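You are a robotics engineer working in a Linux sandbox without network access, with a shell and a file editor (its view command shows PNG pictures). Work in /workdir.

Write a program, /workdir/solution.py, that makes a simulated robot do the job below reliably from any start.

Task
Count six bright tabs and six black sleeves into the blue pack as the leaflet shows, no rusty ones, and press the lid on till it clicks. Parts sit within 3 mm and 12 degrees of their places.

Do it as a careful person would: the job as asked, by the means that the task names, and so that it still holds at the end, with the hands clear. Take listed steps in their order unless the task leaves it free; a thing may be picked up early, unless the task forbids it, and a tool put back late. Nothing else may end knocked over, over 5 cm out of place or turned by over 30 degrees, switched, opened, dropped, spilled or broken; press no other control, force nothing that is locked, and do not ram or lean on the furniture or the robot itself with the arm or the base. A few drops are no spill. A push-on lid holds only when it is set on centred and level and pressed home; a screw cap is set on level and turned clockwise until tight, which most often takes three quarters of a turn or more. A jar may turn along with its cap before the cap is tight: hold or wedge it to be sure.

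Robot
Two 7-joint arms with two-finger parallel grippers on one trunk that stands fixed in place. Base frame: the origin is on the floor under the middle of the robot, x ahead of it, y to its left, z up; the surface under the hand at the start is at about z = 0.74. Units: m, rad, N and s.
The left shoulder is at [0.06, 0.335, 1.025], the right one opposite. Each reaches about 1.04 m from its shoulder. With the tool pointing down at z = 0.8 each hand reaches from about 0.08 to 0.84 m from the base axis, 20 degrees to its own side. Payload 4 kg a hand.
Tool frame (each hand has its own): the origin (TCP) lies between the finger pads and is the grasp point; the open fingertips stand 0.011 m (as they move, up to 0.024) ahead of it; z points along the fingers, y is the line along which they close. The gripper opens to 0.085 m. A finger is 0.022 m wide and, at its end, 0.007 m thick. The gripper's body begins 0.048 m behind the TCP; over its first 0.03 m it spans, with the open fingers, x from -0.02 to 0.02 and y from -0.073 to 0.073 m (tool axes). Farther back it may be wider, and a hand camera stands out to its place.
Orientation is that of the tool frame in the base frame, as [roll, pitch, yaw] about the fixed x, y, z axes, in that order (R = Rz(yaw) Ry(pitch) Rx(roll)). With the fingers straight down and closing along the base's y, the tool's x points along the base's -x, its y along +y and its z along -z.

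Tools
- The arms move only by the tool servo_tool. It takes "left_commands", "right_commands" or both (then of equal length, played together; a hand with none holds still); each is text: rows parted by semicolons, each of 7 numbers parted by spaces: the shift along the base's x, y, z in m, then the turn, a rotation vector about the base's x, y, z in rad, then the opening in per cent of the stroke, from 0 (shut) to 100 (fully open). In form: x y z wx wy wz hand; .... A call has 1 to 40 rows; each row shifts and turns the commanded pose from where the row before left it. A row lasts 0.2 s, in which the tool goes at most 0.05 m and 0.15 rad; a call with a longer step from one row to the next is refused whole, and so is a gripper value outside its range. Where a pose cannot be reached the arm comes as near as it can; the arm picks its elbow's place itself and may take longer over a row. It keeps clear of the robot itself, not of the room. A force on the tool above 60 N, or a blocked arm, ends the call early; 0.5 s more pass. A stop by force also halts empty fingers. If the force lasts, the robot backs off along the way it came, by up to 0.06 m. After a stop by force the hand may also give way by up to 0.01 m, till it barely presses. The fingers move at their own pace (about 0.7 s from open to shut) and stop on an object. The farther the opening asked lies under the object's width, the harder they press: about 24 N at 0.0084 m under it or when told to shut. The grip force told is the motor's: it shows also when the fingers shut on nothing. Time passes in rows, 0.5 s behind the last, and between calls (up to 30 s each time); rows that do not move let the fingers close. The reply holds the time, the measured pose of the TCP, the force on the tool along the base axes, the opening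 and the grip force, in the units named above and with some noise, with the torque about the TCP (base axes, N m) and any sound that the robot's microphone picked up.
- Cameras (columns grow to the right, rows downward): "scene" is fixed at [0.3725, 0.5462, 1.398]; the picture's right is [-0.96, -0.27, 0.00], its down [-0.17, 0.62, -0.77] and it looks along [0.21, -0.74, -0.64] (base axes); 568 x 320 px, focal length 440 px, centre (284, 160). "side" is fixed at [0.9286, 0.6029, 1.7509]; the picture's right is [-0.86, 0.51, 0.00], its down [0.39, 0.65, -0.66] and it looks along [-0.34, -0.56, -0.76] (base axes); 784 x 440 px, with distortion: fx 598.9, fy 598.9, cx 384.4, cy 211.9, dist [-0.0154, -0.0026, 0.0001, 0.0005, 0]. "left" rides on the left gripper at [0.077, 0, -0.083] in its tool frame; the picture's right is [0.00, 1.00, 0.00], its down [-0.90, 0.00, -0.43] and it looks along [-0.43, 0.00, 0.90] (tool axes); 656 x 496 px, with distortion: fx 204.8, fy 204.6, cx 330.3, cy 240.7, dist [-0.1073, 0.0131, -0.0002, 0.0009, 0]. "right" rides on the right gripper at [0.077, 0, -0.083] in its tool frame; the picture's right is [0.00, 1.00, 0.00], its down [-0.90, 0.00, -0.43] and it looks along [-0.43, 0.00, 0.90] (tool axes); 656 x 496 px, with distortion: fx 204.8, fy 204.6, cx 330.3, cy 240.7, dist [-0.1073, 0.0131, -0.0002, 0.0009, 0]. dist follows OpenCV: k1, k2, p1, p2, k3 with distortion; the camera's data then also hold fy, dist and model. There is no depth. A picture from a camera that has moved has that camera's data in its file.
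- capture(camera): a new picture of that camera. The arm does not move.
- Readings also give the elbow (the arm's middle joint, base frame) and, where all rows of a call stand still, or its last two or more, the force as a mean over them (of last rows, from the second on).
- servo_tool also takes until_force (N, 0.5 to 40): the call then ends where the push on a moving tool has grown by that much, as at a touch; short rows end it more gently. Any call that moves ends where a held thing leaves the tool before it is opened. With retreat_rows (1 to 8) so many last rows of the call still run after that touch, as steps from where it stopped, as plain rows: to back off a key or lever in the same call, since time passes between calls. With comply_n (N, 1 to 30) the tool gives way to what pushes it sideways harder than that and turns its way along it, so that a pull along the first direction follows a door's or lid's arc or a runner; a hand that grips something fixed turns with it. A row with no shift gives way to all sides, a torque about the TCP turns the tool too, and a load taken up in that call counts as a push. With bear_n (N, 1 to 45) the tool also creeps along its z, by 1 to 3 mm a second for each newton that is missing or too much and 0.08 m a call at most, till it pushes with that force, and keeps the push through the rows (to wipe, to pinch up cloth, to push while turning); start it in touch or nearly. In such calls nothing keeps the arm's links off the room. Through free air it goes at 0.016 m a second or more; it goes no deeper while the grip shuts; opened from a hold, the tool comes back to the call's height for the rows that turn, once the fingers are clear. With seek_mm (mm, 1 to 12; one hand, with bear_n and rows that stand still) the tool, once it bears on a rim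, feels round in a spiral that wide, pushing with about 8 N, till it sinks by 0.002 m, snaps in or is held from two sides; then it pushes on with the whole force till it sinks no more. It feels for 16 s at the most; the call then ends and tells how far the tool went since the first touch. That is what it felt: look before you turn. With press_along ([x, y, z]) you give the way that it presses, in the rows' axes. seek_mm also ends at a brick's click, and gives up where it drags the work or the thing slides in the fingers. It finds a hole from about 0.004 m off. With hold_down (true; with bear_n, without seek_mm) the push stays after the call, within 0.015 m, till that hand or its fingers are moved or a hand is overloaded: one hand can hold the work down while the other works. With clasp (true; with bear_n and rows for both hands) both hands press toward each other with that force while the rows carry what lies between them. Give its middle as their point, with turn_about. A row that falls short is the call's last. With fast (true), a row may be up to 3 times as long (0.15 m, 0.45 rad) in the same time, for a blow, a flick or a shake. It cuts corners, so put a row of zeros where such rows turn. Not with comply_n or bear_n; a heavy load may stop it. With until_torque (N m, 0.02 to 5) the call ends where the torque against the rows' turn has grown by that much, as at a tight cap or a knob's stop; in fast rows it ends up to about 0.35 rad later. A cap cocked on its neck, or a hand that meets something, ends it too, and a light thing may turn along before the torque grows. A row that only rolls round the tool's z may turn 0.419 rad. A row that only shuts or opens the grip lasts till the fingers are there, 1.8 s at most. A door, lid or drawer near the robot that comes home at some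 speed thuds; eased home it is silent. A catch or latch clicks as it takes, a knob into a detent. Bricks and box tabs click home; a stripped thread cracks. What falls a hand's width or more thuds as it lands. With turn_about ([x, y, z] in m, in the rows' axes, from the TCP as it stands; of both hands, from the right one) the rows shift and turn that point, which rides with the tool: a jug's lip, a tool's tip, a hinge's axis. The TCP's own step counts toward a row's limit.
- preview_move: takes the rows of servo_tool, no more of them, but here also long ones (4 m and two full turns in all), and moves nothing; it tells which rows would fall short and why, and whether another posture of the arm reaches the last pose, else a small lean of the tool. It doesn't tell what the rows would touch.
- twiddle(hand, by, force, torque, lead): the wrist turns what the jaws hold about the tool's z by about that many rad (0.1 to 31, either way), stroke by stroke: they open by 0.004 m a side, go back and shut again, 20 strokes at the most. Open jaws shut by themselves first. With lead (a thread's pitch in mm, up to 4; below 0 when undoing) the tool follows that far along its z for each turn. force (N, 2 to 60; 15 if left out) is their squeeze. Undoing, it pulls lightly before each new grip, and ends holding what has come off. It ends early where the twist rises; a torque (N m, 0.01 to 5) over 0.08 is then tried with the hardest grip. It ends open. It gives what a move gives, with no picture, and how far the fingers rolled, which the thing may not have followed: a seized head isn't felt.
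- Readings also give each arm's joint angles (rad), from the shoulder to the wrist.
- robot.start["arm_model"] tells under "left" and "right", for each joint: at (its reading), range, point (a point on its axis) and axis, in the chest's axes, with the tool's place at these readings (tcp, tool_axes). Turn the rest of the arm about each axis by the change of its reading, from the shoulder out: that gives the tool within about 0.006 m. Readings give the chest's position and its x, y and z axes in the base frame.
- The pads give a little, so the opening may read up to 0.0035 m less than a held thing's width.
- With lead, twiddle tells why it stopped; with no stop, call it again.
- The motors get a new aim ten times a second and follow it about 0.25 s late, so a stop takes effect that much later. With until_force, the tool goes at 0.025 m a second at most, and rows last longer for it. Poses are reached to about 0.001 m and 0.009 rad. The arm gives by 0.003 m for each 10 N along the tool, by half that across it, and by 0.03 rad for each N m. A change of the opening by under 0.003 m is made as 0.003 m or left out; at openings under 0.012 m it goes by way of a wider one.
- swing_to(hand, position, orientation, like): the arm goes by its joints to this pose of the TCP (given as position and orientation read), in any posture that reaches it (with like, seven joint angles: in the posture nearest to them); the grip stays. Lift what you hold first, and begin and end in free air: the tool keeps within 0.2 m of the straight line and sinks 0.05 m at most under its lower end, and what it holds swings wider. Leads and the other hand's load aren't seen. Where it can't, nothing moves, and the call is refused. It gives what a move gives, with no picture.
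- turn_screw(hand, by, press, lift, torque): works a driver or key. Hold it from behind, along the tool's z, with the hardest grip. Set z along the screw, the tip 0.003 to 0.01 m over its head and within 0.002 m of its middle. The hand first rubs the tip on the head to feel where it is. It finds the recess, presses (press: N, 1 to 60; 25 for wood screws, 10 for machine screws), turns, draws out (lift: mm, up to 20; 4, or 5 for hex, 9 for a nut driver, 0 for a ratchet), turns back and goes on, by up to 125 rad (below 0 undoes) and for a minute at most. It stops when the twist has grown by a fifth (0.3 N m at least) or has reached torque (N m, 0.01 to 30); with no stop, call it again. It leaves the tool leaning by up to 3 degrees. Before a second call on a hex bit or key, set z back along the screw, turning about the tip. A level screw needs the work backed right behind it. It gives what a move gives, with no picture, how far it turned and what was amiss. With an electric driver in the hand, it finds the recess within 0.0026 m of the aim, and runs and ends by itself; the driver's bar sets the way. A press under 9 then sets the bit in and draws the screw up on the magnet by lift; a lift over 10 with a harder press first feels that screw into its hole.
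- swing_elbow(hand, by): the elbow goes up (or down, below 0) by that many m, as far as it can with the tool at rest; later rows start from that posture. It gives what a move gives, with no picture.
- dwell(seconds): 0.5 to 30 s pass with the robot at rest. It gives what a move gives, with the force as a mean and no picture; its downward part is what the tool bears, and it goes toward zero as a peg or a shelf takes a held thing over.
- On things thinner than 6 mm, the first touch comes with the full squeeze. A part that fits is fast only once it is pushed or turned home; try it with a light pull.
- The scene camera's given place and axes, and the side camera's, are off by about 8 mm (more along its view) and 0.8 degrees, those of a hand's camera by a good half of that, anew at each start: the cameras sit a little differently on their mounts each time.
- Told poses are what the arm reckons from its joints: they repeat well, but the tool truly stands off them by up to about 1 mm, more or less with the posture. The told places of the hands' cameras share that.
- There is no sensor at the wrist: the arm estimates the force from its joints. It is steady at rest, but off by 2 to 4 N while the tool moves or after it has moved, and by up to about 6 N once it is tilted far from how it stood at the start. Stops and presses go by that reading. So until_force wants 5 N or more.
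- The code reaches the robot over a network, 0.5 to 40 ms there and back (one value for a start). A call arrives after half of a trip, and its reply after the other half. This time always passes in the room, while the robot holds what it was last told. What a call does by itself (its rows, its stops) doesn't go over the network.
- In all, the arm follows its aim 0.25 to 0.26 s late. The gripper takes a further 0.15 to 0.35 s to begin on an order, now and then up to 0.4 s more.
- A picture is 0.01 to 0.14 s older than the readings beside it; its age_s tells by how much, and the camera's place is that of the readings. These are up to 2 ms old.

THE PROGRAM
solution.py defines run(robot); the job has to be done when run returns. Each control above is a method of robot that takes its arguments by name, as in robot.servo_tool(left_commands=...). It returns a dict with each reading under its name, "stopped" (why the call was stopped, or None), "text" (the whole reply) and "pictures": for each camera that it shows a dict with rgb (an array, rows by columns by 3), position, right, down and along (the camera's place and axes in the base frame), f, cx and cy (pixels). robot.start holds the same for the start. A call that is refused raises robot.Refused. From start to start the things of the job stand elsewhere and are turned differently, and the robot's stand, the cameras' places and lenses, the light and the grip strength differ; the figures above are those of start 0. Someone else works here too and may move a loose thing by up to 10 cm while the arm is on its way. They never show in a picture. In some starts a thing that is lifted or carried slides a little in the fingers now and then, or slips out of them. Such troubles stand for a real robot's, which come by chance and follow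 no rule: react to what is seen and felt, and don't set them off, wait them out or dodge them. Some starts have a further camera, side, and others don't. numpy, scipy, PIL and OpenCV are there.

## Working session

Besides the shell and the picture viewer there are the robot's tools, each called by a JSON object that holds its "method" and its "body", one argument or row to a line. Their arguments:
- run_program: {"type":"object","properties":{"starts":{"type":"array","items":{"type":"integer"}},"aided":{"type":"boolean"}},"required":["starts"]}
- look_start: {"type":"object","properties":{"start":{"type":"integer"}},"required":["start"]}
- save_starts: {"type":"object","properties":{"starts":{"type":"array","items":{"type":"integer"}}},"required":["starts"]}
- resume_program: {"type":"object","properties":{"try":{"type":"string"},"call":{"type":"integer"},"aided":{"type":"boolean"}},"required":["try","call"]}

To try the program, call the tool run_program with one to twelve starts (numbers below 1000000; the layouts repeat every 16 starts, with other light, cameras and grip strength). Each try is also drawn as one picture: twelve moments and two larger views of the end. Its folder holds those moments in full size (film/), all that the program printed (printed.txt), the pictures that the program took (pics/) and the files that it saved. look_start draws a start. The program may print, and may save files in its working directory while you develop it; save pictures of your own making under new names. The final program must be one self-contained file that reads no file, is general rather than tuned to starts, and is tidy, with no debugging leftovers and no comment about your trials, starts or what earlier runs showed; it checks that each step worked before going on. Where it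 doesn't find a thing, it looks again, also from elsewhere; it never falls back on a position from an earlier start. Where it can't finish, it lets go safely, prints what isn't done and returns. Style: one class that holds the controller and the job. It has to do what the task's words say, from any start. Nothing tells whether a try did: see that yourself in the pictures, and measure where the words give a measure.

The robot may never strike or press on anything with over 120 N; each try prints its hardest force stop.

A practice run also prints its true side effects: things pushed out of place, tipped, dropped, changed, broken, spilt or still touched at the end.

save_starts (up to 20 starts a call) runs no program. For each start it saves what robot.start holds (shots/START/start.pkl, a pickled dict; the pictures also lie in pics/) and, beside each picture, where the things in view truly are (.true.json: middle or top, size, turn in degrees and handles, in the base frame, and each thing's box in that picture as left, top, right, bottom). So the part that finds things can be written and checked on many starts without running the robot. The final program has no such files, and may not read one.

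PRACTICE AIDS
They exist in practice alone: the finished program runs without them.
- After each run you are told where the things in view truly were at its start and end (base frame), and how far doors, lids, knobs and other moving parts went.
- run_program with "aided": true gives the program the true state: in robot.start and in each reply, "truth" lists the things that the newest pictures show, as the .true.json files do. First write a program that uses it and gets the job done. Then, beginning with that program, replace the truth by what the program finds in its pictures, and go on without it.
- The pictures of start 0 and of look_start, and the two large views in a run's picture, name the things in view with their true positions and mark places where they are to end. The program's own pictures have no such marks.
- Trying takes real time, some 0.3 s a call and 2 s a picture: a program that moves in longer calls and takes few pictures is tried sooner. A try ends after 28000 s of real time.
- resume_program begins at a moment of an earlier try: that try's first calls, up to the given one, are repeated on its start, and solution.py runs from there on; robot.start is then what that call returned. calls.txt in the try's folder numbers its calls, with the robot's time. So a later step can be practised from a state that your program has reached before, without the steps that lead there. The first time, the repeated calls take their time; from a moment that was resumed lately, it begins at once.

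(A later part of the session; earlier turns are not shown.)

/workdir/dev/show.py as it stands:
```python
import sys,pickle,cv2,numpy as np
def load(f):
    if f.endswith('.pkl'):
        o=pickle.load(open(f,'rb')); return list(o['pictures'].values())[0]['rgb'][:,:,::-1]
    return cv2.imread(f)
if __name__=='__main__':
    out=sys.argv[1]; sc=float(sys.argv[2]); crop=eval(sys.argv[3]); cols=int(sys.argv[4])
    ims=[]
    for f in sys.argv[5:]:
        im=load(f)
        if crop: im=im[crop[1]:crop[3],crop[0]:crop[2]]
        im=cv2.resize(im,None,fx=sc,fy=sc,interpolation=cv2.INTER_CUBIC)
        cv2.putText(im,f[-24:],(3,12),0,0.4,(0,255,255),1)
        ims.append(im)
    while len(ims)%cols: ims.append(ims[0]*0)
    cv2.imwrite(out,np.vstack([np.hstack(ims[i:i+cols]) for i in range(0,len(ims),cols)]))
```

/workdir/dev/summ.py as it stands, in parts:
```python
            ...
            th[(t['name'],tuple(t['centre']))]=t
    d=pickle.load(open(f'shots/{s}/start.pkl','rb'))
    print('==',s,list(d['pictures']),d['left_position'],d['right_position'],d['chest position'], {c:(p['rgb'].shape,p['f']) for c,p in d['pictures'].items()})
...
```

View /workdir/dev/a.png

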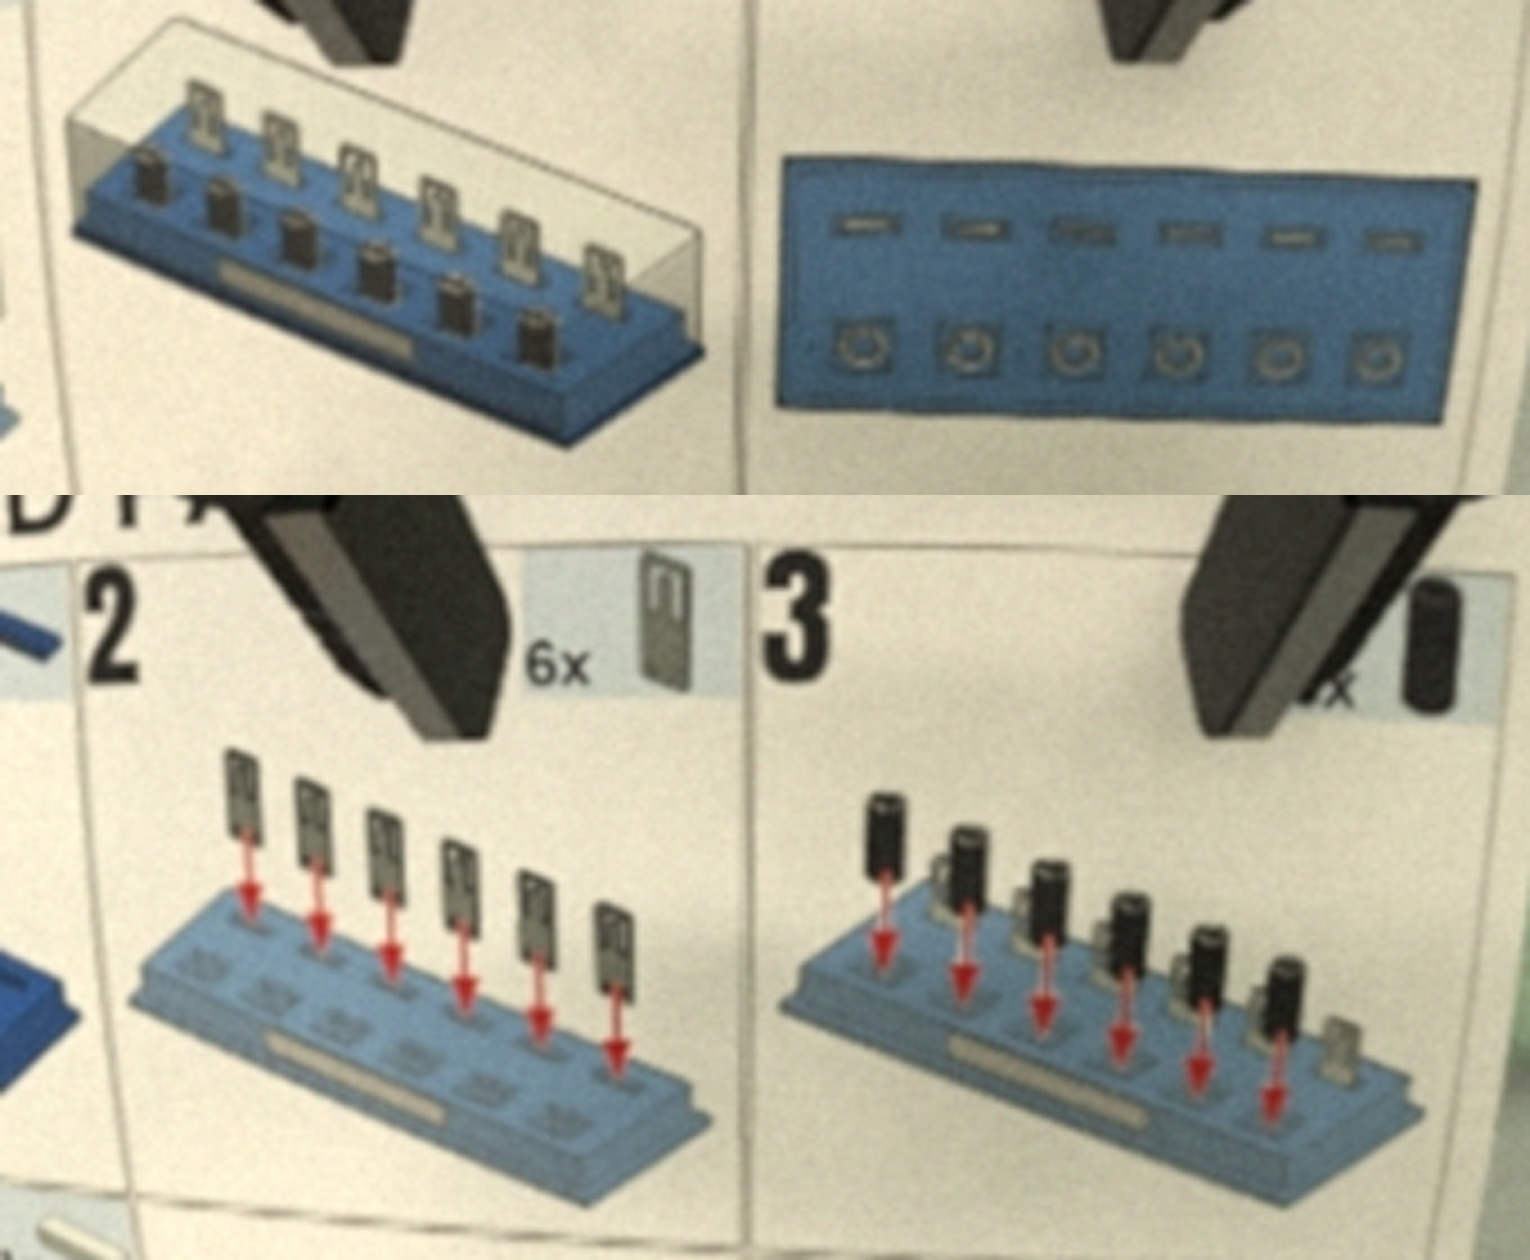

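View /workdir/dev/b.png

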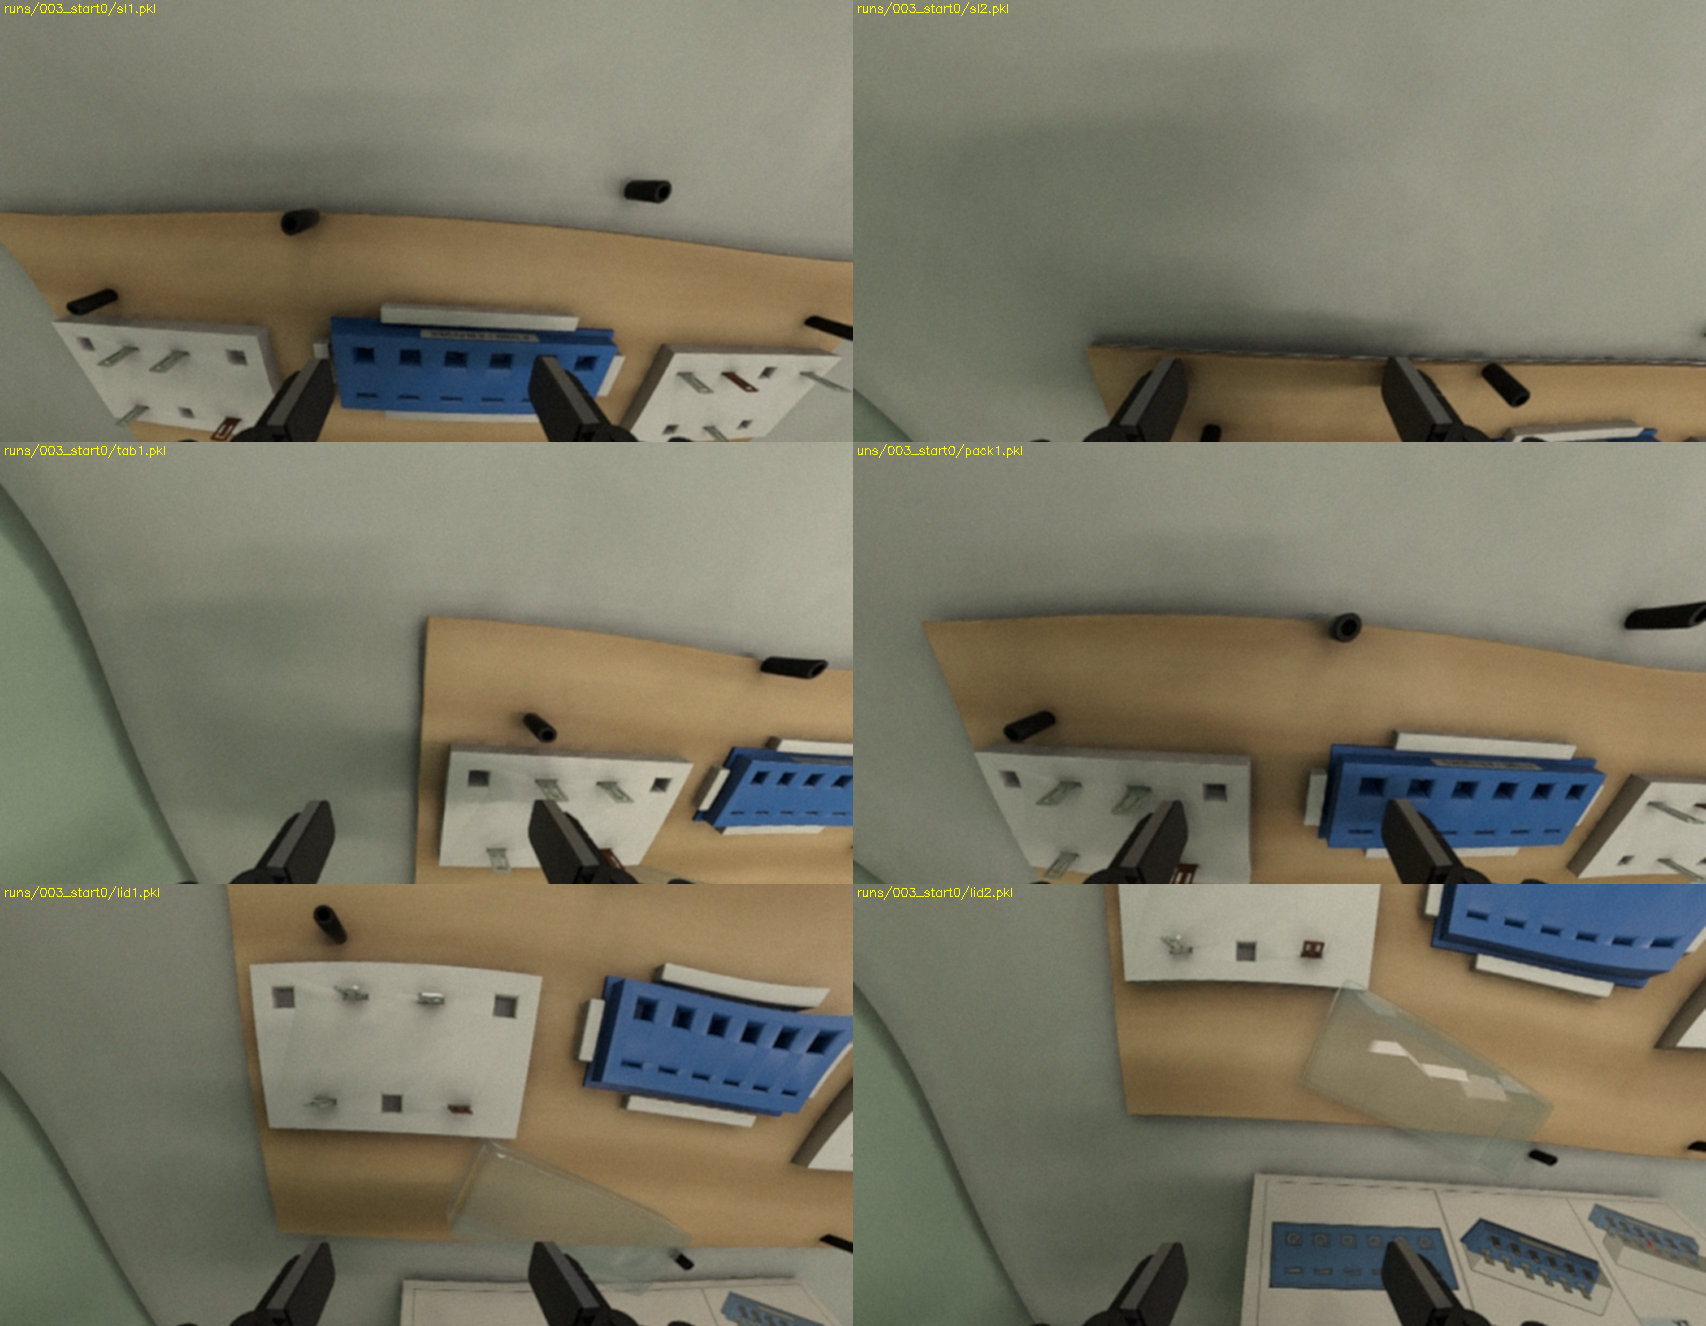

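```bash
cd /workdir; python3 - <<'E'
import sys; sys.path.insert(0,'dev')
from show import *
R='runs/003_start0/'
def z(f,x,y,r=22,g=3.0):
    a=load(f)[y-r:y+r,x-r:x+r]
    a=cv2.resize(a,(400,400),interpolation=cv2.INTER_CUBIC); return np.clip(a*g,0,255).astype('uint8')
L=[z(R+'pack1.pkl',379,143),z(R+'sl1.pkl',498,147),z(R+'sl1.pkl',230,171),z(R+'tab1.pkl',415,220),z(R+'lid1.pkl',254,31),z(R+'sl2.pkl',502,296),z('runs/002_start0/pack1.pkl',462,99),z('runs/002_start0/turn.pkl',407,63)]
cv2.imwrite('dev/a.png',np.vstack([np.hstack(L[:4]),np.hstack(L[4:])]))
E
```

```text
(no output)
```

View /workdir/dev/a.png

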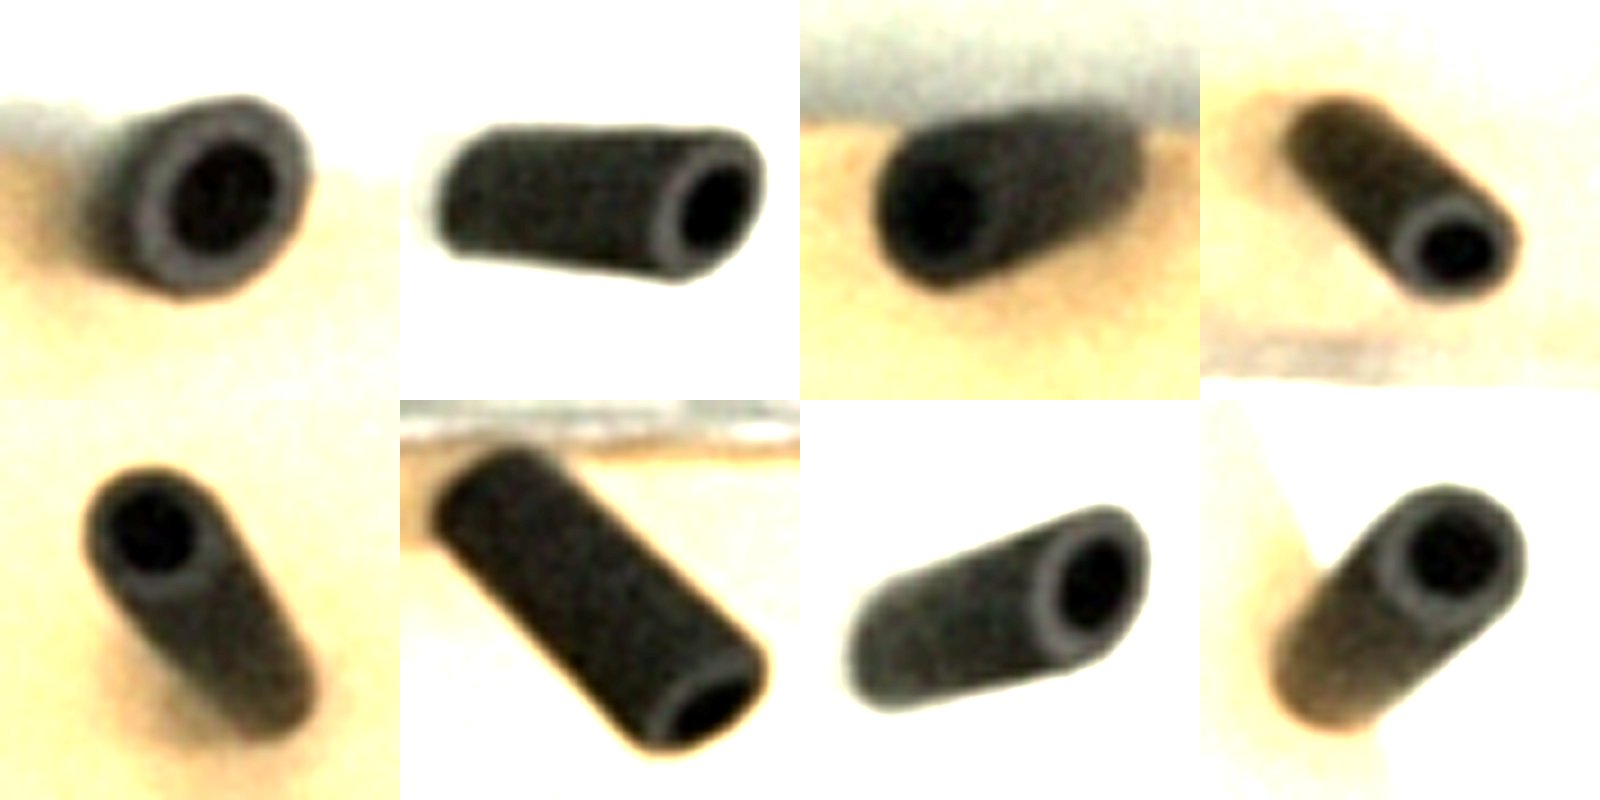

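```bash
cd /workdir
cat > dev/geo.py <<'E'
import numpy as np, cv2, pickle
def proj(p,P):
    P=np.asarray(P,float); d=P-p['position']
    z=d@p['along']; x=d@p['right']/z; y=d@p['down']/z
    k=p.get('dist',np.zeros(5)); r2=x*x+y*y
    g=1+k[0]*r2+k[1]*r2*r2+k[4]*r2**3
    xd=x*g+2*k[2]*x*y+k[3]*(r2+2*x*x); yd=y*g+k[2]*(r2+2*y*y)+2*k[3]*x*y
    u=p['f']*xd+p['cx']; v=p.get('fy',p['f'])*yd+p['cy']
    bad=z<=0.005
    return np.stack([np.where(bad,-1e4,u),np.where(bad,-1e4,v)],-1)
def top(p,x0,x1,y0,y1,z,res):
    xs=np.arange(x1,x0,-res); ys=np.arange(y1,y0,-res)
    X,Y=np.meshgrid(xs,ys,indexing='ij')
    uv=proj(p,np.stack([X,Y,X*0+z],-1)).astype(np.float32)
    return cv2.remap(np.ascontiguousarray(p['rgb'][:,:,::-1]),uv[...,0],uv[...,1],cv2.INTER_CUBIC)
def pic(f):
    return list(pickle.load(open(f,'rb'))['pictures'].values())[0]
E
python3 - <<'E'
import sys; sys.path.insert(0,'dev')
from geo import *
L=[]
for s in range(16):
    d=pickle.load(open(f'shots/{s}/start.pkl','rb'))
    im=top(d['pictures']['right'],0.0,1.3,-0.9,0.7,0.74,0.004)
    for y in np.arange(-0.8,0.7,0.1):
        c=int((0.7-y)/0.004); cv2.line(im,(c,0),(c,12 if abs(y+0.5)>0.01 else 400),(0,0,255),1)
    for x in (0.4,1.0):
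        r=int((1.3-x)/0.004); cv2.line(im,(0,r),(400,r),(0,0,255),1)
    cv2.putText(im,str(s),(5,30),0,0.7,(0,255,255),2)
    L.append(im[:325,:400])
cv2.imwrite('dev/a.png',np.vstack([np.hstack(L[i:i+4]) for i in range(0,16,4)]))
E
```

```text
(no output)
```

View /workdir/dev/a.png

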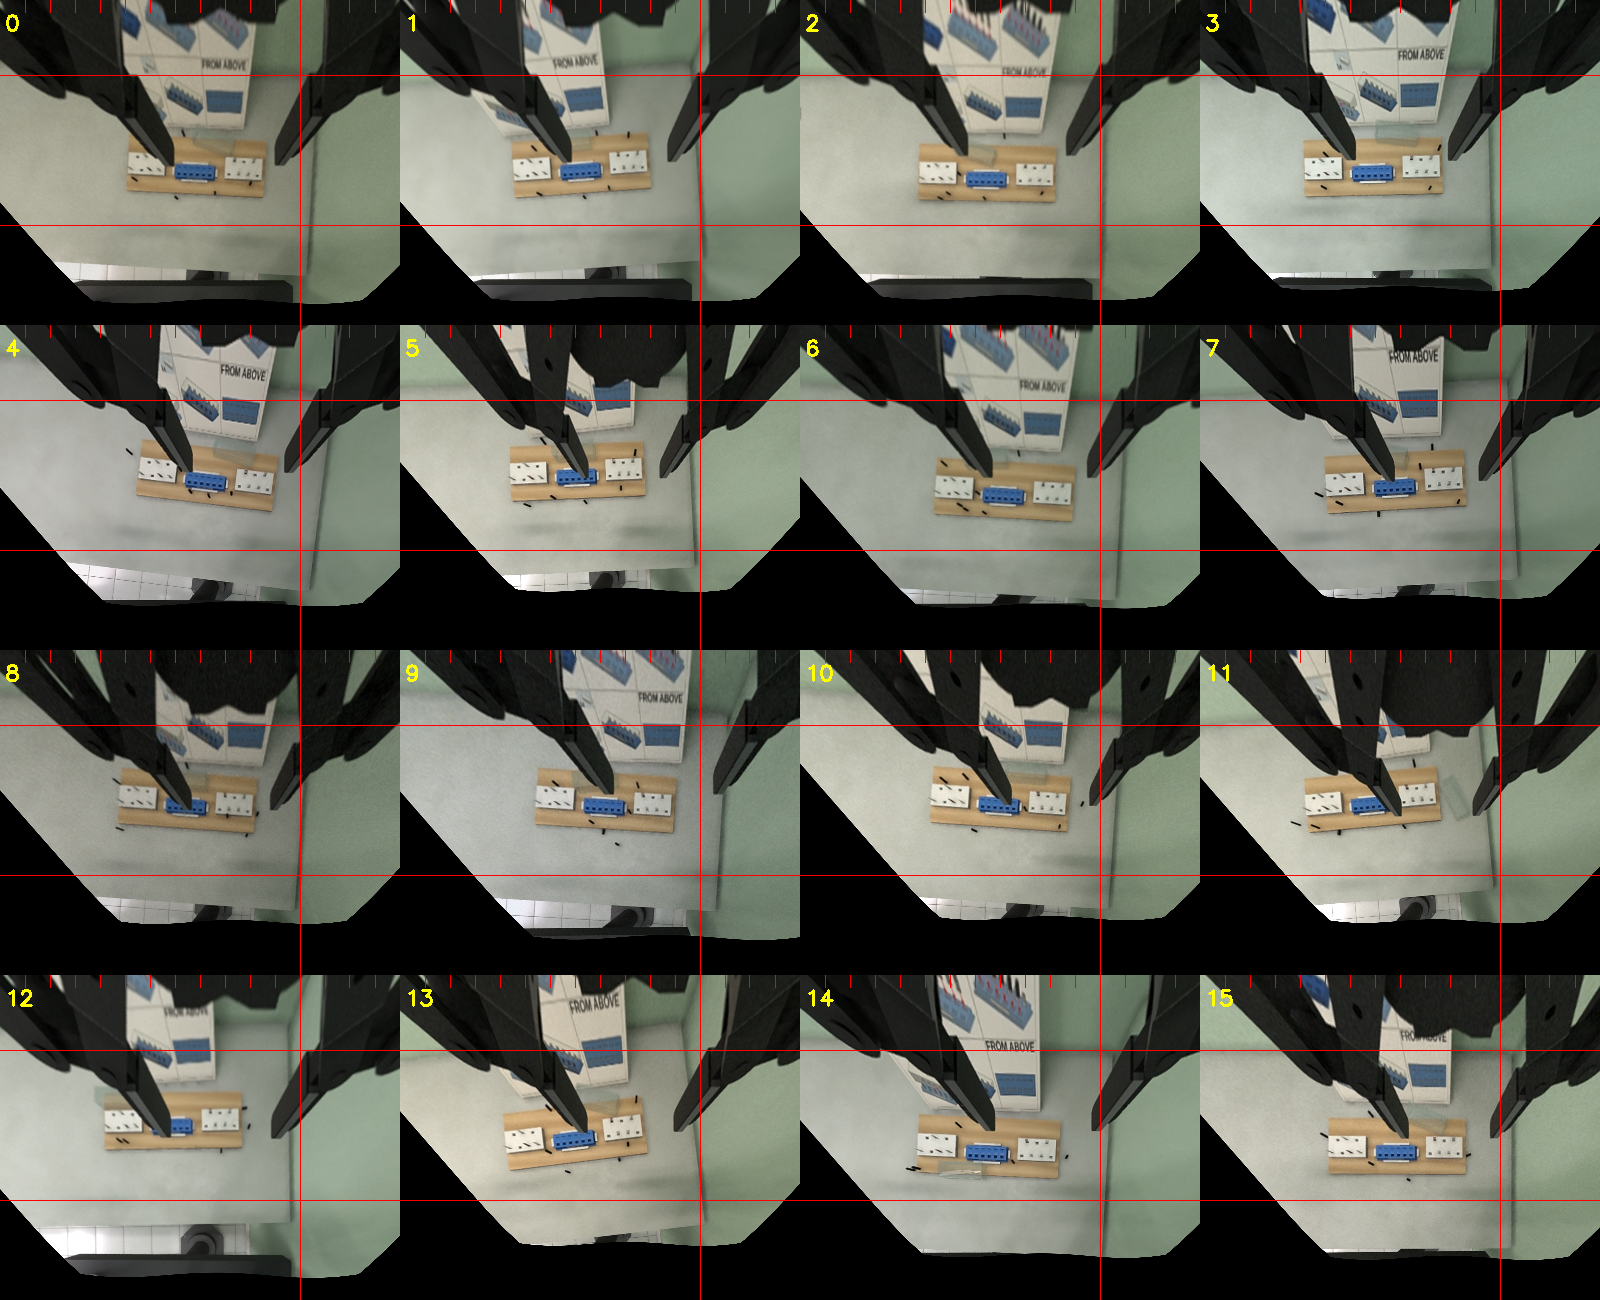

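```bash
cd /workdir; python3 - <<'E'
import pickle
for s in range(16):
    d=pickle.load(open(f'shots/{s}/start.pkl','rb'))
    print(s,d['left_joint angles'],d['right_joint angles'],d['right_elbow'],d['left_orientation'],d['right_orientation'])
E
cat > dev/base.py <<'E'
import numpy as np, cv2, pickle, json, os, time
from scipy.spatial.transform import Rotation as Rot
DOWN=np.diag([-1.0,1.0,-1.0])
def down(yaw=0.0,pitch=0.0):
    return Rot.from_euler('z',yaw).as_matrix()@Rot.from_euler('y',pitch).as_matrix()@DOWN
class Ctl:
    def __init__(s,robot):
        s.r=robot; s.last=robot.start; s.n=0
        s.grip={'left':100,'right':100}
    def pos(s,h): return np.array(s.last[h+'_position'])
    def rot(s,h): return Rot.from_euler('xyz',s.last[h+'_orientation']).as_matrix()
    def move(s,h,p=None,R=None,grip=None,step=0.04,tail=0,**kw):
        if grip is not None: s.grip[h]=grip
        d=np.zeros(3) if p is None else np.array(p,float)-s.pos(h)
        w=np.zeros(3) if R is None else Rot.from_matrix(R@s.rot(h).T).as_rotvec()
        n=int(max(1,np.ceil(np.linalg.norm(d)/step),np.ceil(np.linalg.norm(w)/0.14)))
        rows=[list(d/n)+list(w/n)+[s.grip[h]]]*n+[[0]*6+[s.grip[h]]]*tail
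        for i in range(0,len(rows),40):
            t=';'.join(' '.join('%.6f'%v for v in r) for r in rows[i:i+40])
            s.last=s.r.servo_tool(**{h+'_commands':t},**kw)
            if s.last['stopped']: break
        s.err=None if p is None else np.round((s.pos(h)-p)*1000,1)
        s.rerr=None if R is None else np.round(Rot.from_matrix(s.rot(h)@R.T).as_rotvec()*1000,0)
        return s.last
    def shot(s,cam,name):
        o=s.r.capture(camera=cam)
        o['state']={k:v for k,v in s.last.items() if k not in('pictures','truth','text','arm_model')}
        pickle.dump(o,open(name+'.pkl','wb'))
        return o
    def P(s,h,tag=''):
        o=s.last; print(tag,o['time_s'],o[h+'_position'],getattr(s,'err',0),getattr(s,'rerr',0),'q',o[h+'_joint angles'],'el',o[h+'_elbow'],'F',o[h+'_force'],o[h+'_finger_gap'],o['stopped'] or '')
E
cat dev/base.py > solution.py; cat >> solution.py <<'E'
def run(robot):
    c=Ctl(robot); h='right'; t0=time.time()
    c.last=robot.swing_elbow(hand=h,by=0.1); c.P(h,'elbow'); print(c.last['text'][-300:])
    c.move('left',[0.4,0.35,1.0],down(0)); c.P('left')
    c.last=robot.swing_elbow(hand='left',by=0.1); c.P('left','elbow')
    for p,a in (([0.6,-0.08,0.85],0),([0.6,-0.3,0.85],-1.57),([0.4,-0.28,1.0],-1.57),([0.45,-0.1,0.80],-1.57)):
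        for i in range(3):
            c.move(h,p,down(a)); c.P(h)
    for g in (100,50,25,12,0):
        c.move(h,[0.45,-0.1,0.772],down(-1.57),grip=g,tail=3); c.move(h,[0.45,-0.1,0.772],down(-1.57))
        c.move(h,[0.45,-0.1,0.74],step=0.001,until_force=6); c.P(h,'touch %d'%g)
        c.move(h,tail=2); c.P(h,'rest')
        c.move(h,[0.45,-0.1,0.79]); c.P(h,'up')
    print(robot.preview_move(right_commands='0.4 0.1 0 0 0 0 50')['text'])
    print(robot.preview_move(right_commands='0.1 0.1 0 0 0 0 50'))
    print(time.time()-t0)
E
```

```text
0 [0.045, 0.377, -0.67, 1.403, 0.232, 1.442, 2.431] [-0.443, 0.316, -1.079, 1.543, 0.281, 1.449, 2.492] [0.1698, -0.392, 1.4261] [-3.141, 0.0, -3.141] [-3.141, 0.001, 3.141]
1 [-0.199, 0.209, -0.674, 1.553, 0.131, 1.424, 2.656] [-0.171, 0.258, -0.714, 1.545, 0.169, 1.401, 2.588] [0.1609, -0.354, 1.433] [-3.142, 0.0, 3.142] [3.141, 0.0, -3.14]
2 [-0.019, 0.487, -0.572, 1.335, 0.26, 1.395, 2.595] [-0.082, 0.307, -0.707, 1.457, 0.199, 1.449, 2.517] [0.1821, -0.3473, 1.4269] [3.141, 0.0, -3.142] [3.142, 0.0, 3.141]
3 [-0.431, 0.499, -1.047, 1.417, 0.429, 1.468, 2.536] [0.148, 0.387, -0.546, 1.44, 0.202, 1.37, 2.44] [0.2149, -0.3132, 1.416] [3.142, 0.0, 3.141] [3.142, 0.0, -3.141]
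4 [-0.12, 0.559, -0.789, 1.356, 0.393, 1.384, 2.478] [-0.415, 0.525, -1.077, 1.4, 0.459, 1.482, 2.499] [0.2452, -0.4208, 1.392] [-3.14, 0.002, -3.14] [3.14, 0.002, -3.141]
5 [-0.096, 0.569, -0.773, 1.356, 0.394, 1.37, 2.466] [-0.192, 0.565, -0.829, 1.457, 0.422, 1.302, 2.471] [0.2759, -0.38, 1.3819] [-3.14, 0.002, -3.14] [3.14, 0.0, 3.141]
6 [0.061, 0.25, -0.459, 1.484, 0.112, 1.435, 2.618] [-0.567, 0.538, -1.204, 1.491, 0.501, 1.457, 2.496] [0.232, -0.451, 1.389] [3.141, 0.0, 3.141] [3.141, 0.0, -3.141]
7 [-0.319, 0.483, -0.85, 1.508, 0.37, 1.316, 2.573] [-0.494, 0.625, -1.204, 1.539, 0.59, 1.384, 2.384] [0.2678, -0.4531, 1.3692] [-3.142, 0.0, -3.14] [3.141, 0.002, -3.141]
8 [-0.222, 0.442, -0.726, 1.417, 0.291, 1.391, 2.632] [-0.278, 0.461, -0.768, 1.517, 0.326, 1.295, 2.615] [0.234, -0.387, 1.4039] [-3.14, 0.002, -3.14] [3.14, 0.0, -3.14]
9 [0.363, 0.405, -0.326, 1.306, 0.127, 1.452, 2.461] [0.756, 0.426, 1.295, 1.487, -0.408, 1.532, -2.611] [0.1971, -0.2149, 1.4058] [3.141, 0.0, 3.14] [3.141, 0.002, -3.141]
10 [-0.271, 0.426, 0.48, 1.393, -0.194, 1.372, -2.391] [-0.586, 0.576, -1.072, 1.513, 0.511, 1.356, 2.615] [0.2419, -0.4612, 1.381] [3.141, -0.002, -3.141] [-3.141, 0.002, 3.14]
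11 [-0.01, 0.36, -0.681, 1.501, 0.229, 1.361, 2.456] [-0.346, 0.466, -0.813, 1.585, 0.353, 1.244, 2.613] [0.232, -0.3991, 1.4029] [3.141, 0.0, -3.141] [-3.14, 0.0, -3.14]
12 [-0.621, 0.476, -1.206, 1.438, 0.443, 1.525, 2.578] [-0.269, 0.328, -0.942, 1.456, 0.265, 1.489, 2.473] [0.1841, -0.372, 1.425] [-3.141, 0.0, 3.141] [3.14, 0.002, 3.14]
13 [-0.244, 0.457, -0.787, 1.389, 0.321, 1.424, 2.604] [-0.243, 0.506, -0.798, 1.496, 0.372, 1.295, 2.552] [0.2521, -0.3851, 1.3949] [-3.141, 0.001, -3.141] [-3.14, 0.0, -3.138]
14 [-0.492, 0.518, -1.157, 1.388, 0.471, 1.532, 2.513] [-0.531, 0.438, -1.011, 1.543, 0.379, 1.367, 2.628] [0.205, -0.425, 1.4081] [3.141, 0.0, -3.141] [-3.14, 0.004, 3.14]
15 [-0.047, 0.557, -0.728, 1.29, 0.363, 1.426, 2.487] [-0.635, 0.426, -1.066, 1.611, 0.382, 1.332, 2.658] [0.1909, -0.4372, 1.4099] [3.142, 0.0, -3.141] [3.141, 0.002, -3.14]
```

{"method": "run_program", "body": {
  "starts": [0]
}}

```text
start 0: the program ran to its end; ended at 57 s after 42 calls; force stops 0; side effects: none; picture: runs/004_start0/film.png
truly, at the start (base frame, m): bright steel tab middle [0.616, 0.158, 0.764], turned -93.0 degrees; black plastic sleeve middle [0.746, 0.126, 0.759], turned 126.0 degrees; black plastic sleeve middle [0.511, -0.006, 0.75], turned -22.0 degrees; bright steel tab middle [0.663, 0.102, 0.764], turned -93.0 degrees; black plastic sleeve middle [0.579, 0.15, 0.759], turned -87.0 degrees; black plastic sleeve middle [0.761, -0.034, 0.75], turned -63.0 degrees; black plastic sleeve middle [0.56, -0.292, 0.759], turned -106.0 degrees; black plastic sleeve middle [0.524, -0.158, 0.759], turned -37.0 degrees; clear pack lid middle [0.715, -0.154, 0.765], turned -112.0 degrees; rusty reject tab middle [0.612, 0.087, 0.764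], turned -93.0 degrees; blue pack middle [0.607, -0.08, 0.755], turned -93.0 degrees; counting work board middle [0.637, -0.082, 0.75], turned -93.0 degrees
truly, at the end (base frame, m): bright steel tab middle [0.616, 0.158, 0.764], turned -93.0 degrees; black plastic sleeve middle [0.746, 0.126, 0.759], turned 126.0 degrees; black plastic sleeve middle [0.511, -0.006, 0.75], turned -22.0 degrees; bright steel tab middle [0.663, 0.102, 0.764], turned -93.0 degrees; black plastic sleeve middle [0.579, 0.15, 0.759], turned -87.0 degrees; black plastic sleeve middle [0.761, -0.034, 0.75], turned -63.0 degrees; black plastic sleeve middle [0.56, -0.292, 0.759], turned -106.0 degrees; black plastic sleeve middle [0.524, -0.158, 0.759], turned -37.0 degrees; clear pack lid middle [0.715, -0.154, 0.765], turned -112.0 degrees; blue pack middle [0.607, -0.08, 0.755], turned -93.0 degrees; counting work board middle [0.637, -0.082, 0.75], turned -93.0 degrees; rusty reject tab middle [0.643, -0.232, 0.764], turned -93.0 degrees; rusty reject tab middle [0.612, 0.087, 0.764], turned -93.0 degrees; counted pack leaflet middle [0.887, -0.064, 0.873], turned -93.0 degrees
 None None q [0.335, 0.766, -0.293, 1.826, 0.361, 0.604, 0.717] el [0.3359, -0.2399, 1.3291] F [-2.0, -1.9, 0.5] 0.042 
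up 37.0 [0.4496, -0.0998, 0.7895] [-0.4  0.2 -0.5] None q [0.318, 0.714, -0.321, 1.812, 0.34, 0.67, 0.735] el [0.3219, -0.2499, 1.3439] F [-0.6, -0.5, 1.0] 0.042 
touch 25 42.0 [0.4504, -0.1009, 0.7642] [ 0.4 -0.9 24.2] None q [0.332, 0.763, -0.297, 1.824, 0.363, 0.609, 0.717] el [0.3351, -0.241, 1.33] F [-0.9, -1.1, 0.4] 0.0213 stopped in row 12 (right hand): the force on the tool changed by as much as was asked; the commanded pose now lies on the row's line, as far along as the tool got
rest 43.1 [0.4505, -0.1008, 0.7642] None None q [0.332, 0.763, -0.297, 1.824, 0.363, 0.609, 0.717] el [0.3351, -0.241, 1.33] F [-0.9, -1.2, 0.1] 0.0213 
up 43.8 [0.4494, -0.1002, 0.7902] [-0.6 -0.2  0.2] None q [0.316, 0.71, -0.323, 1.815, 0.342, 0.668, 0.733] el [0.3209, -0.2498, 1.3451] F [-0.7, -1.4, 0.2] 0.0213 
touch 12 48.3 [0.4502, -0.0997, 0.7646] [ 0.2  0.3 24.6] None q [0.328, 0.766, -0.305, 1.815, 0.363, 0.623, 0.726] el [0.3367, -0.2421, 1.3292] F [-2.1, -1.1, 0.5] 0.0101 stopped in row 10 (right hand): the force on the tool changed by as much as was asked; the commanded pose now lies on the row's line, as far along as the tool got
rest 49.4 [0.4502, -0.0997, 0.7646] None None q [0.328, 0.766, -0.305, 1.815, 0.363, 0.623, 0.726] el [0.3367, -0.2421, 1.3292] F [-2.2, -1.1, 0.3] 0.0101 
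up 50.1 [0.4496, -0.1003, 0.7901] [-0.4 -0.3  0.1] None q [0.311, 0.716, -0.33, 1.806, 0.342, 0.681, 0.742] el [0.323, -0.2511, 1.3438] F [0.2, -1.8, -0.7] 0.0101 
touch 0 55.0 [0.45, -0.1, 0.7642] [ 0.   0.  24.2] None q [0.328, 0.766, -0.305, 1.819, 0.365, 0.618, 0.723] el [0.337, -0.2419, 1.329] F [-1.5, -0.6, 1.3] 0.0 stopped in row 12 (right hand): the force on the tool changed by as much as was asked; the commanded pose now lies on the row's line, as far along as the tool got
rest 56.0 [0.4501, -0.0999, 0.7642] None None q [0.328, 0.766, -0.305, 1.819, 0.365, 0.616, 0.723] el [0.337, -0.2419, 1.329] F [-1.2, -0.4, 1.1] 0.0 
up 56.8 [0.449, -0.1006, 0.7896] [-1.  -0.6 -0.4] None q [0.311, 0.716, -0.33, 1.81, 0.344, 0.675, 0.738] el [0.3231, -0.252, 1.3439] F [-0.8, -1.8, -0.8] 0.0 
right hand would fall short: row 1 (row 1: joint 4 at its end (1 is at the shoulder); short by 0.126 m and 0.0 rad; no clear posture reaches the last pose from here)
{'stopped': None, 'text': 'every row is in reach', 'every row is in reach': '', 'pictures': {}}
76.00463628768921
```

```bash
cd /workdir; cat runs/004_start0/printed.txt | cut -c1-330 | head -36
```

```text
elbow 1.2 [0.4151, -0.1982, 1.0806] 0 0 q [-0.325, 0.258, -0.876, 1.546, 0.201, 1.429, 2.578] el [0.1551, -0.3698, 1.433] F [0.1, -1.0, -2.4] 0.0851 
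right_grasp_force: 0.1
right_joint angles: [-0.325, 0.258, -0.876, 1.546, 0.201, 1.429, 2.578]
right_elbow: [0.1551, -0.3698, 1.433]
right hand out of reach, approached as far as the arm can: row 1
chest position: [-0.0, 0.0001, 1.0247]
chest axes: [[1.0, 0.0, 0.0], [0.0, 1.0, 0.0], [0.0, 0.0, 1.0]]
 3.3 [0.4005, 0.3502, 0.9995] [ 0.5  0.2 -0.5] [-2. -2.  1.] q [-0.651, 0.187, -0.686, 1.857, 0.127, 1.141, 3.061] el [0.1151, 0.381, 1.4389] F [0.5, -0.6, 0.7] 0.0851 
elbow 4.1 [0.4005, 0.3502, 0.9995] [ 0.5  0.2 -0.5] [-2. -2.  1.] q [-0.648, 0.188, -0.684, 1.855, 0.131, 1.141, 3.06] el [0.1151, 0.381, 1.4389] F [0.3, -0.6, 0.9] 0.0851 
 6.9 [0.6001, -0.0799, 0.8513] [0.1 0.1 1.3] [-1. -1. -1.] q [0.136, 0.944, -0.649, 1.18, 0.557, 1.189, 2.358] el [0.3959, -0.2909, 1.275] F [-0.1, -0.7, 1.1] 0.0851 
 8.4 [0.5999, -0.0799, 0.8492] [-0.1  0.1 -0.8] [-1. -1. -1.] q [0.136, 0.946, -0.649, 1.183, 0.559, 1.183, 2.356] el [0.3971, -0.2909, 1.2741] F [0.9, -1.4, 0.8] 0.0851 
 9.1 [0.5999, -0.0798, 0.8493] [-0.1  0.2 -0.7] [-1. -1. -1.] q [0.136, 0.946, -0.649, 1.183, 0.559, 1.183, 2.356] el [0.3971, -0.2909, 1.2741] F [0.8, -1.4, 0.8] 0.0851 
 12.0 [0.5995, -0.3015, 0.8507] [-0.5 -1.5  0.7] [ 7. -2.  2.] q [-0.127, 0.757, -0.305, 1.435, 0.243, 0.984, 1.34] el [0.345, -0.3719, 1.332] F [-2.3, -0.5, 0.4] 0.0851 
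 12.7 [0.6005, -0.2997, 0.8499] [ 0.5  0.3 -0.1] [-3. -4.  2.] q [-0.115, 0.757, -0.3, 1.435, 0.25, 0.983, 1.33] el [0.345, -0.3689, 1.3319] F [-2.4, -2.5, 0.5] 0.0851 
 13.4 [0.6001, -0.3, 0.8505] [0.1 0.  0.5] [-5.  4. -5.] q [-0.112, 0.761, -0.297, 1.424, 0.248, 0.997, 1.323] el [0.3467, -0.368, 1.3312] F [-2.4, -0.7, 0.9] 0.0851 
 15.4 [0.3993, -0.2792, 0.9999] [-0.7  0.8 -0.1] [ 2. -5.  4.] q [-0.216, 0.157, -0.414, 1.859, 0.068, 1.133, 1.354] el [0.121, -0.349, 1.4411] F [-1.4, -1.2, 0.7] 0.0851 
 16.1 [0.4003, -0.2802, 1.0004] [ 0.3 -0.2  0.4] [ 0.  6. -5.] q [-0.213, 0.166, -0.412, 1.848, 0.072, 1.147, 1.344] el [0.1241, -0.3501, 1.4401] F [-1.4, -1.1, 0.6] 0.0851 
 16.9 [0.4002, -0.2804, 1.0004] [ 0.2 -0.4  0.4] [ 2. -4.  4.] q [-0.218, 0.161, -0.412, 1.855, 0.068, 1.136, 1.358] el [0.1219, -0.3501, 1.441] F [-2.4, -2.5, -0.5] 0.0851 
 18.9 [0.4495, -0.0993, 0.7993] [-0.5  0.7 -0.7] [-2.  6. -5.] q [0.314, 0.698, -0.326, 1.801, 0.325, 0.702, 0.745] el [0.317, -0.252, 1.349] F [-0.7, -0.8, 0.6] 0.0851 
 19.6 [0.4505, -0.0998, 0.8004] [0.5 0.2 0.4] [ 2. -6.  6.] q [0.312, 0.693, -0.328, 1.808, 0.33, 0.691, 0.75] el [0.3158, -0.253, 1.3498] F [-0.3, -1.4, -0.4] 0.0851 
 20.3 [0.4499, -0.1008, 0.8005] [-0.1 -0.8  0.5] [-2.  4. -4.] q [0.311, 0.695, -0.328, 1.801, 0.325, 0.702, 0.749] el [0.3169, -0.2541, 1.349] F [0.6, -0.9, 0.0] 0.0851 
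touch 100 27.3 [0.4498, -0.0997, 0.7514] [-0.2  0.3 11.4] None q [0.346, 0.787, -0.281, 1.831, 0.372, 0.572, 0.714] el [0.341, -0.2349, 1.3228] F [-3.1, -2.0, 2.4] 0.0851 stopped in row 23 (right hand): the force on the tool changed by as much as was asked; the commanded pose now lies on the row's line, as far along as the tool 
rest 28.4 [0.4498, -0.0997, 0.7514] None None q [0.346, 0.785, -0.281, 1.833, 0.372, 0.571, 0.714] el [0.341, -0.2349, 1.3228] F [-3.3, -2.2, 2.3] 0.0851 
up 29.1 [0.45, -0.1005, 0.79] [ 0.  -0.5  0. ] None q [0.316, 0.71, -0.319, 1.817, 0.342, 0.665, 0.742] el [0.3208, -0.2501, 1.345] F [-2.2, -1.1, -0.9] 0.0851 
touch 50 35.2 [0.4509, -0.1003, 0.7624] [ 0.9 -0.3 22.4] None q [0.335, 0.766, -0.293, 1.822, 0.361, 0.606, 0.717] el [0.3359, -0.2399, 1.3291] F [-1.9, -1.0, 1.2] 0.042 stopped in row 15 (right hand): the force on the tool changed by as much as was asked; the commanded pose now lies on the row's line, as far along as the tool g
rest 36.3 [0.45, -0.1004, 0.7624] None None q [0.335, 0.766, -0.293, 1.826, 0.361, 0.604, 0.717] el [0.3359, -0.2399, 1.3291] F [-2.0, -1.9, 0.5] 0.042 
up 37.0 [0.4496, -0.0998, 0.7895] [-0.4  0.2 -0.5] None q [0.318, 0.714, -0.321, 1.812, 0.34, 0.67, 0.735] el [0.3219, -0.2499, 1.3439] F [-0.6, -0.5, 1.0] 0.042 
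touch 25 42.0 [0.4504, -0.1009, 0.7642] [ 0.4 -0.9 24.2] None q [0.332, 0.763, -0.297, 1.824, 0.363, 0.609, 0.717] el [0.3351, -0.241, 1.33] F [-0.9, -1.1, 0.4] 0.0213 stopped in row 12 (right hand): the force on the tool changed by as much as was asked; the commanded pose now lies on the row's line, as far along as the tool got
rest 43.1 [0.4505, -0.1008, 0.7642] None None q [0.332, 0.763, -0.297, 1.824, 0.363, 0.609, 0.717] el [0.3351, -0.241, 1.33] F [-0.9, -1.2, 0.1] 0.0213 
up 43.8 [0.4494, -0.1002, 0.7902] [-0.6 -0.2  0.2] None q [0.316, 0.71, -0.323, 1.815, 0.342, 0.668, 0.733] el [0.3209, -0.2498, 1.3451] F [-0.7, -1.4, 0.2] 0.0213 
touch 12 48.3 [0.4502, -0.0997, 0.7646] [ 0.2  0.3 24.6] None q [0.328, 0.766, -0.305, 1.815, 0.363, 0.623, 0.726] el [0.3367, -0.2421, 1.3292] F [-2.1, -1.1, 0.5] 0.0101 stopped in row 10 (right hand): the force on the tool changed by as much as was asked; the commanded pose now lies on the row's line, as far along as the tool 
rest 49.4 [0.4502, -0.0997, 0.7646] None None q [0.328, 0.766, -0.305, 1.815, 0.363, 0.623, 0.726] el [0.3367, -0.2421, 1.3292] F [-2.2, -1.1, 0.3] 0.0101 
up 50.1 [0.4496, -0.1003, 0.7901] [-0.4 -0.3  0.1] None q [0.311, 0.716, -0.33, 1.806, 0.342, 0.681, 0.742] el [0.323, -0.2511, 1.3438] F [0.2, -1.8, -0.7] 0.0101 
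touch 0 55.0 [0.45, -0.1, 0.7642] [ 0.   0.  24.2] None q [0.328, 0.766, -0.305, 1.819, 0.365, 0.618, 0.723] el [0.337, -0.2419, 1.329] F [-1.5, -0.6, 1.3] 0.0 stopped in row 12 (right hand): the force on the tool changed by as much as was asked; the commanded pose now lies on the row's line, as far along as the tool got
rest 56.0 [0.4501, -0.0999, 0.7642] None None q [0.328, 0.766, -0.305, 1.819, 0.365, 0.616, 0.723] el [0.337, -0.2419, 1.329] F [-1.2, -0.4, 1.1] 0.0 
up 56.8 [0.449, -0.1006, 0.7896] [-1.  -0.6 -0.4] None q [0.311, 0.716, -0.33, 1.81, 0.344, 0.675, 0.738] el [0.3231, -0.252, 1.3439] F [-0.8, -1.8, -0.8] 0.0 
```

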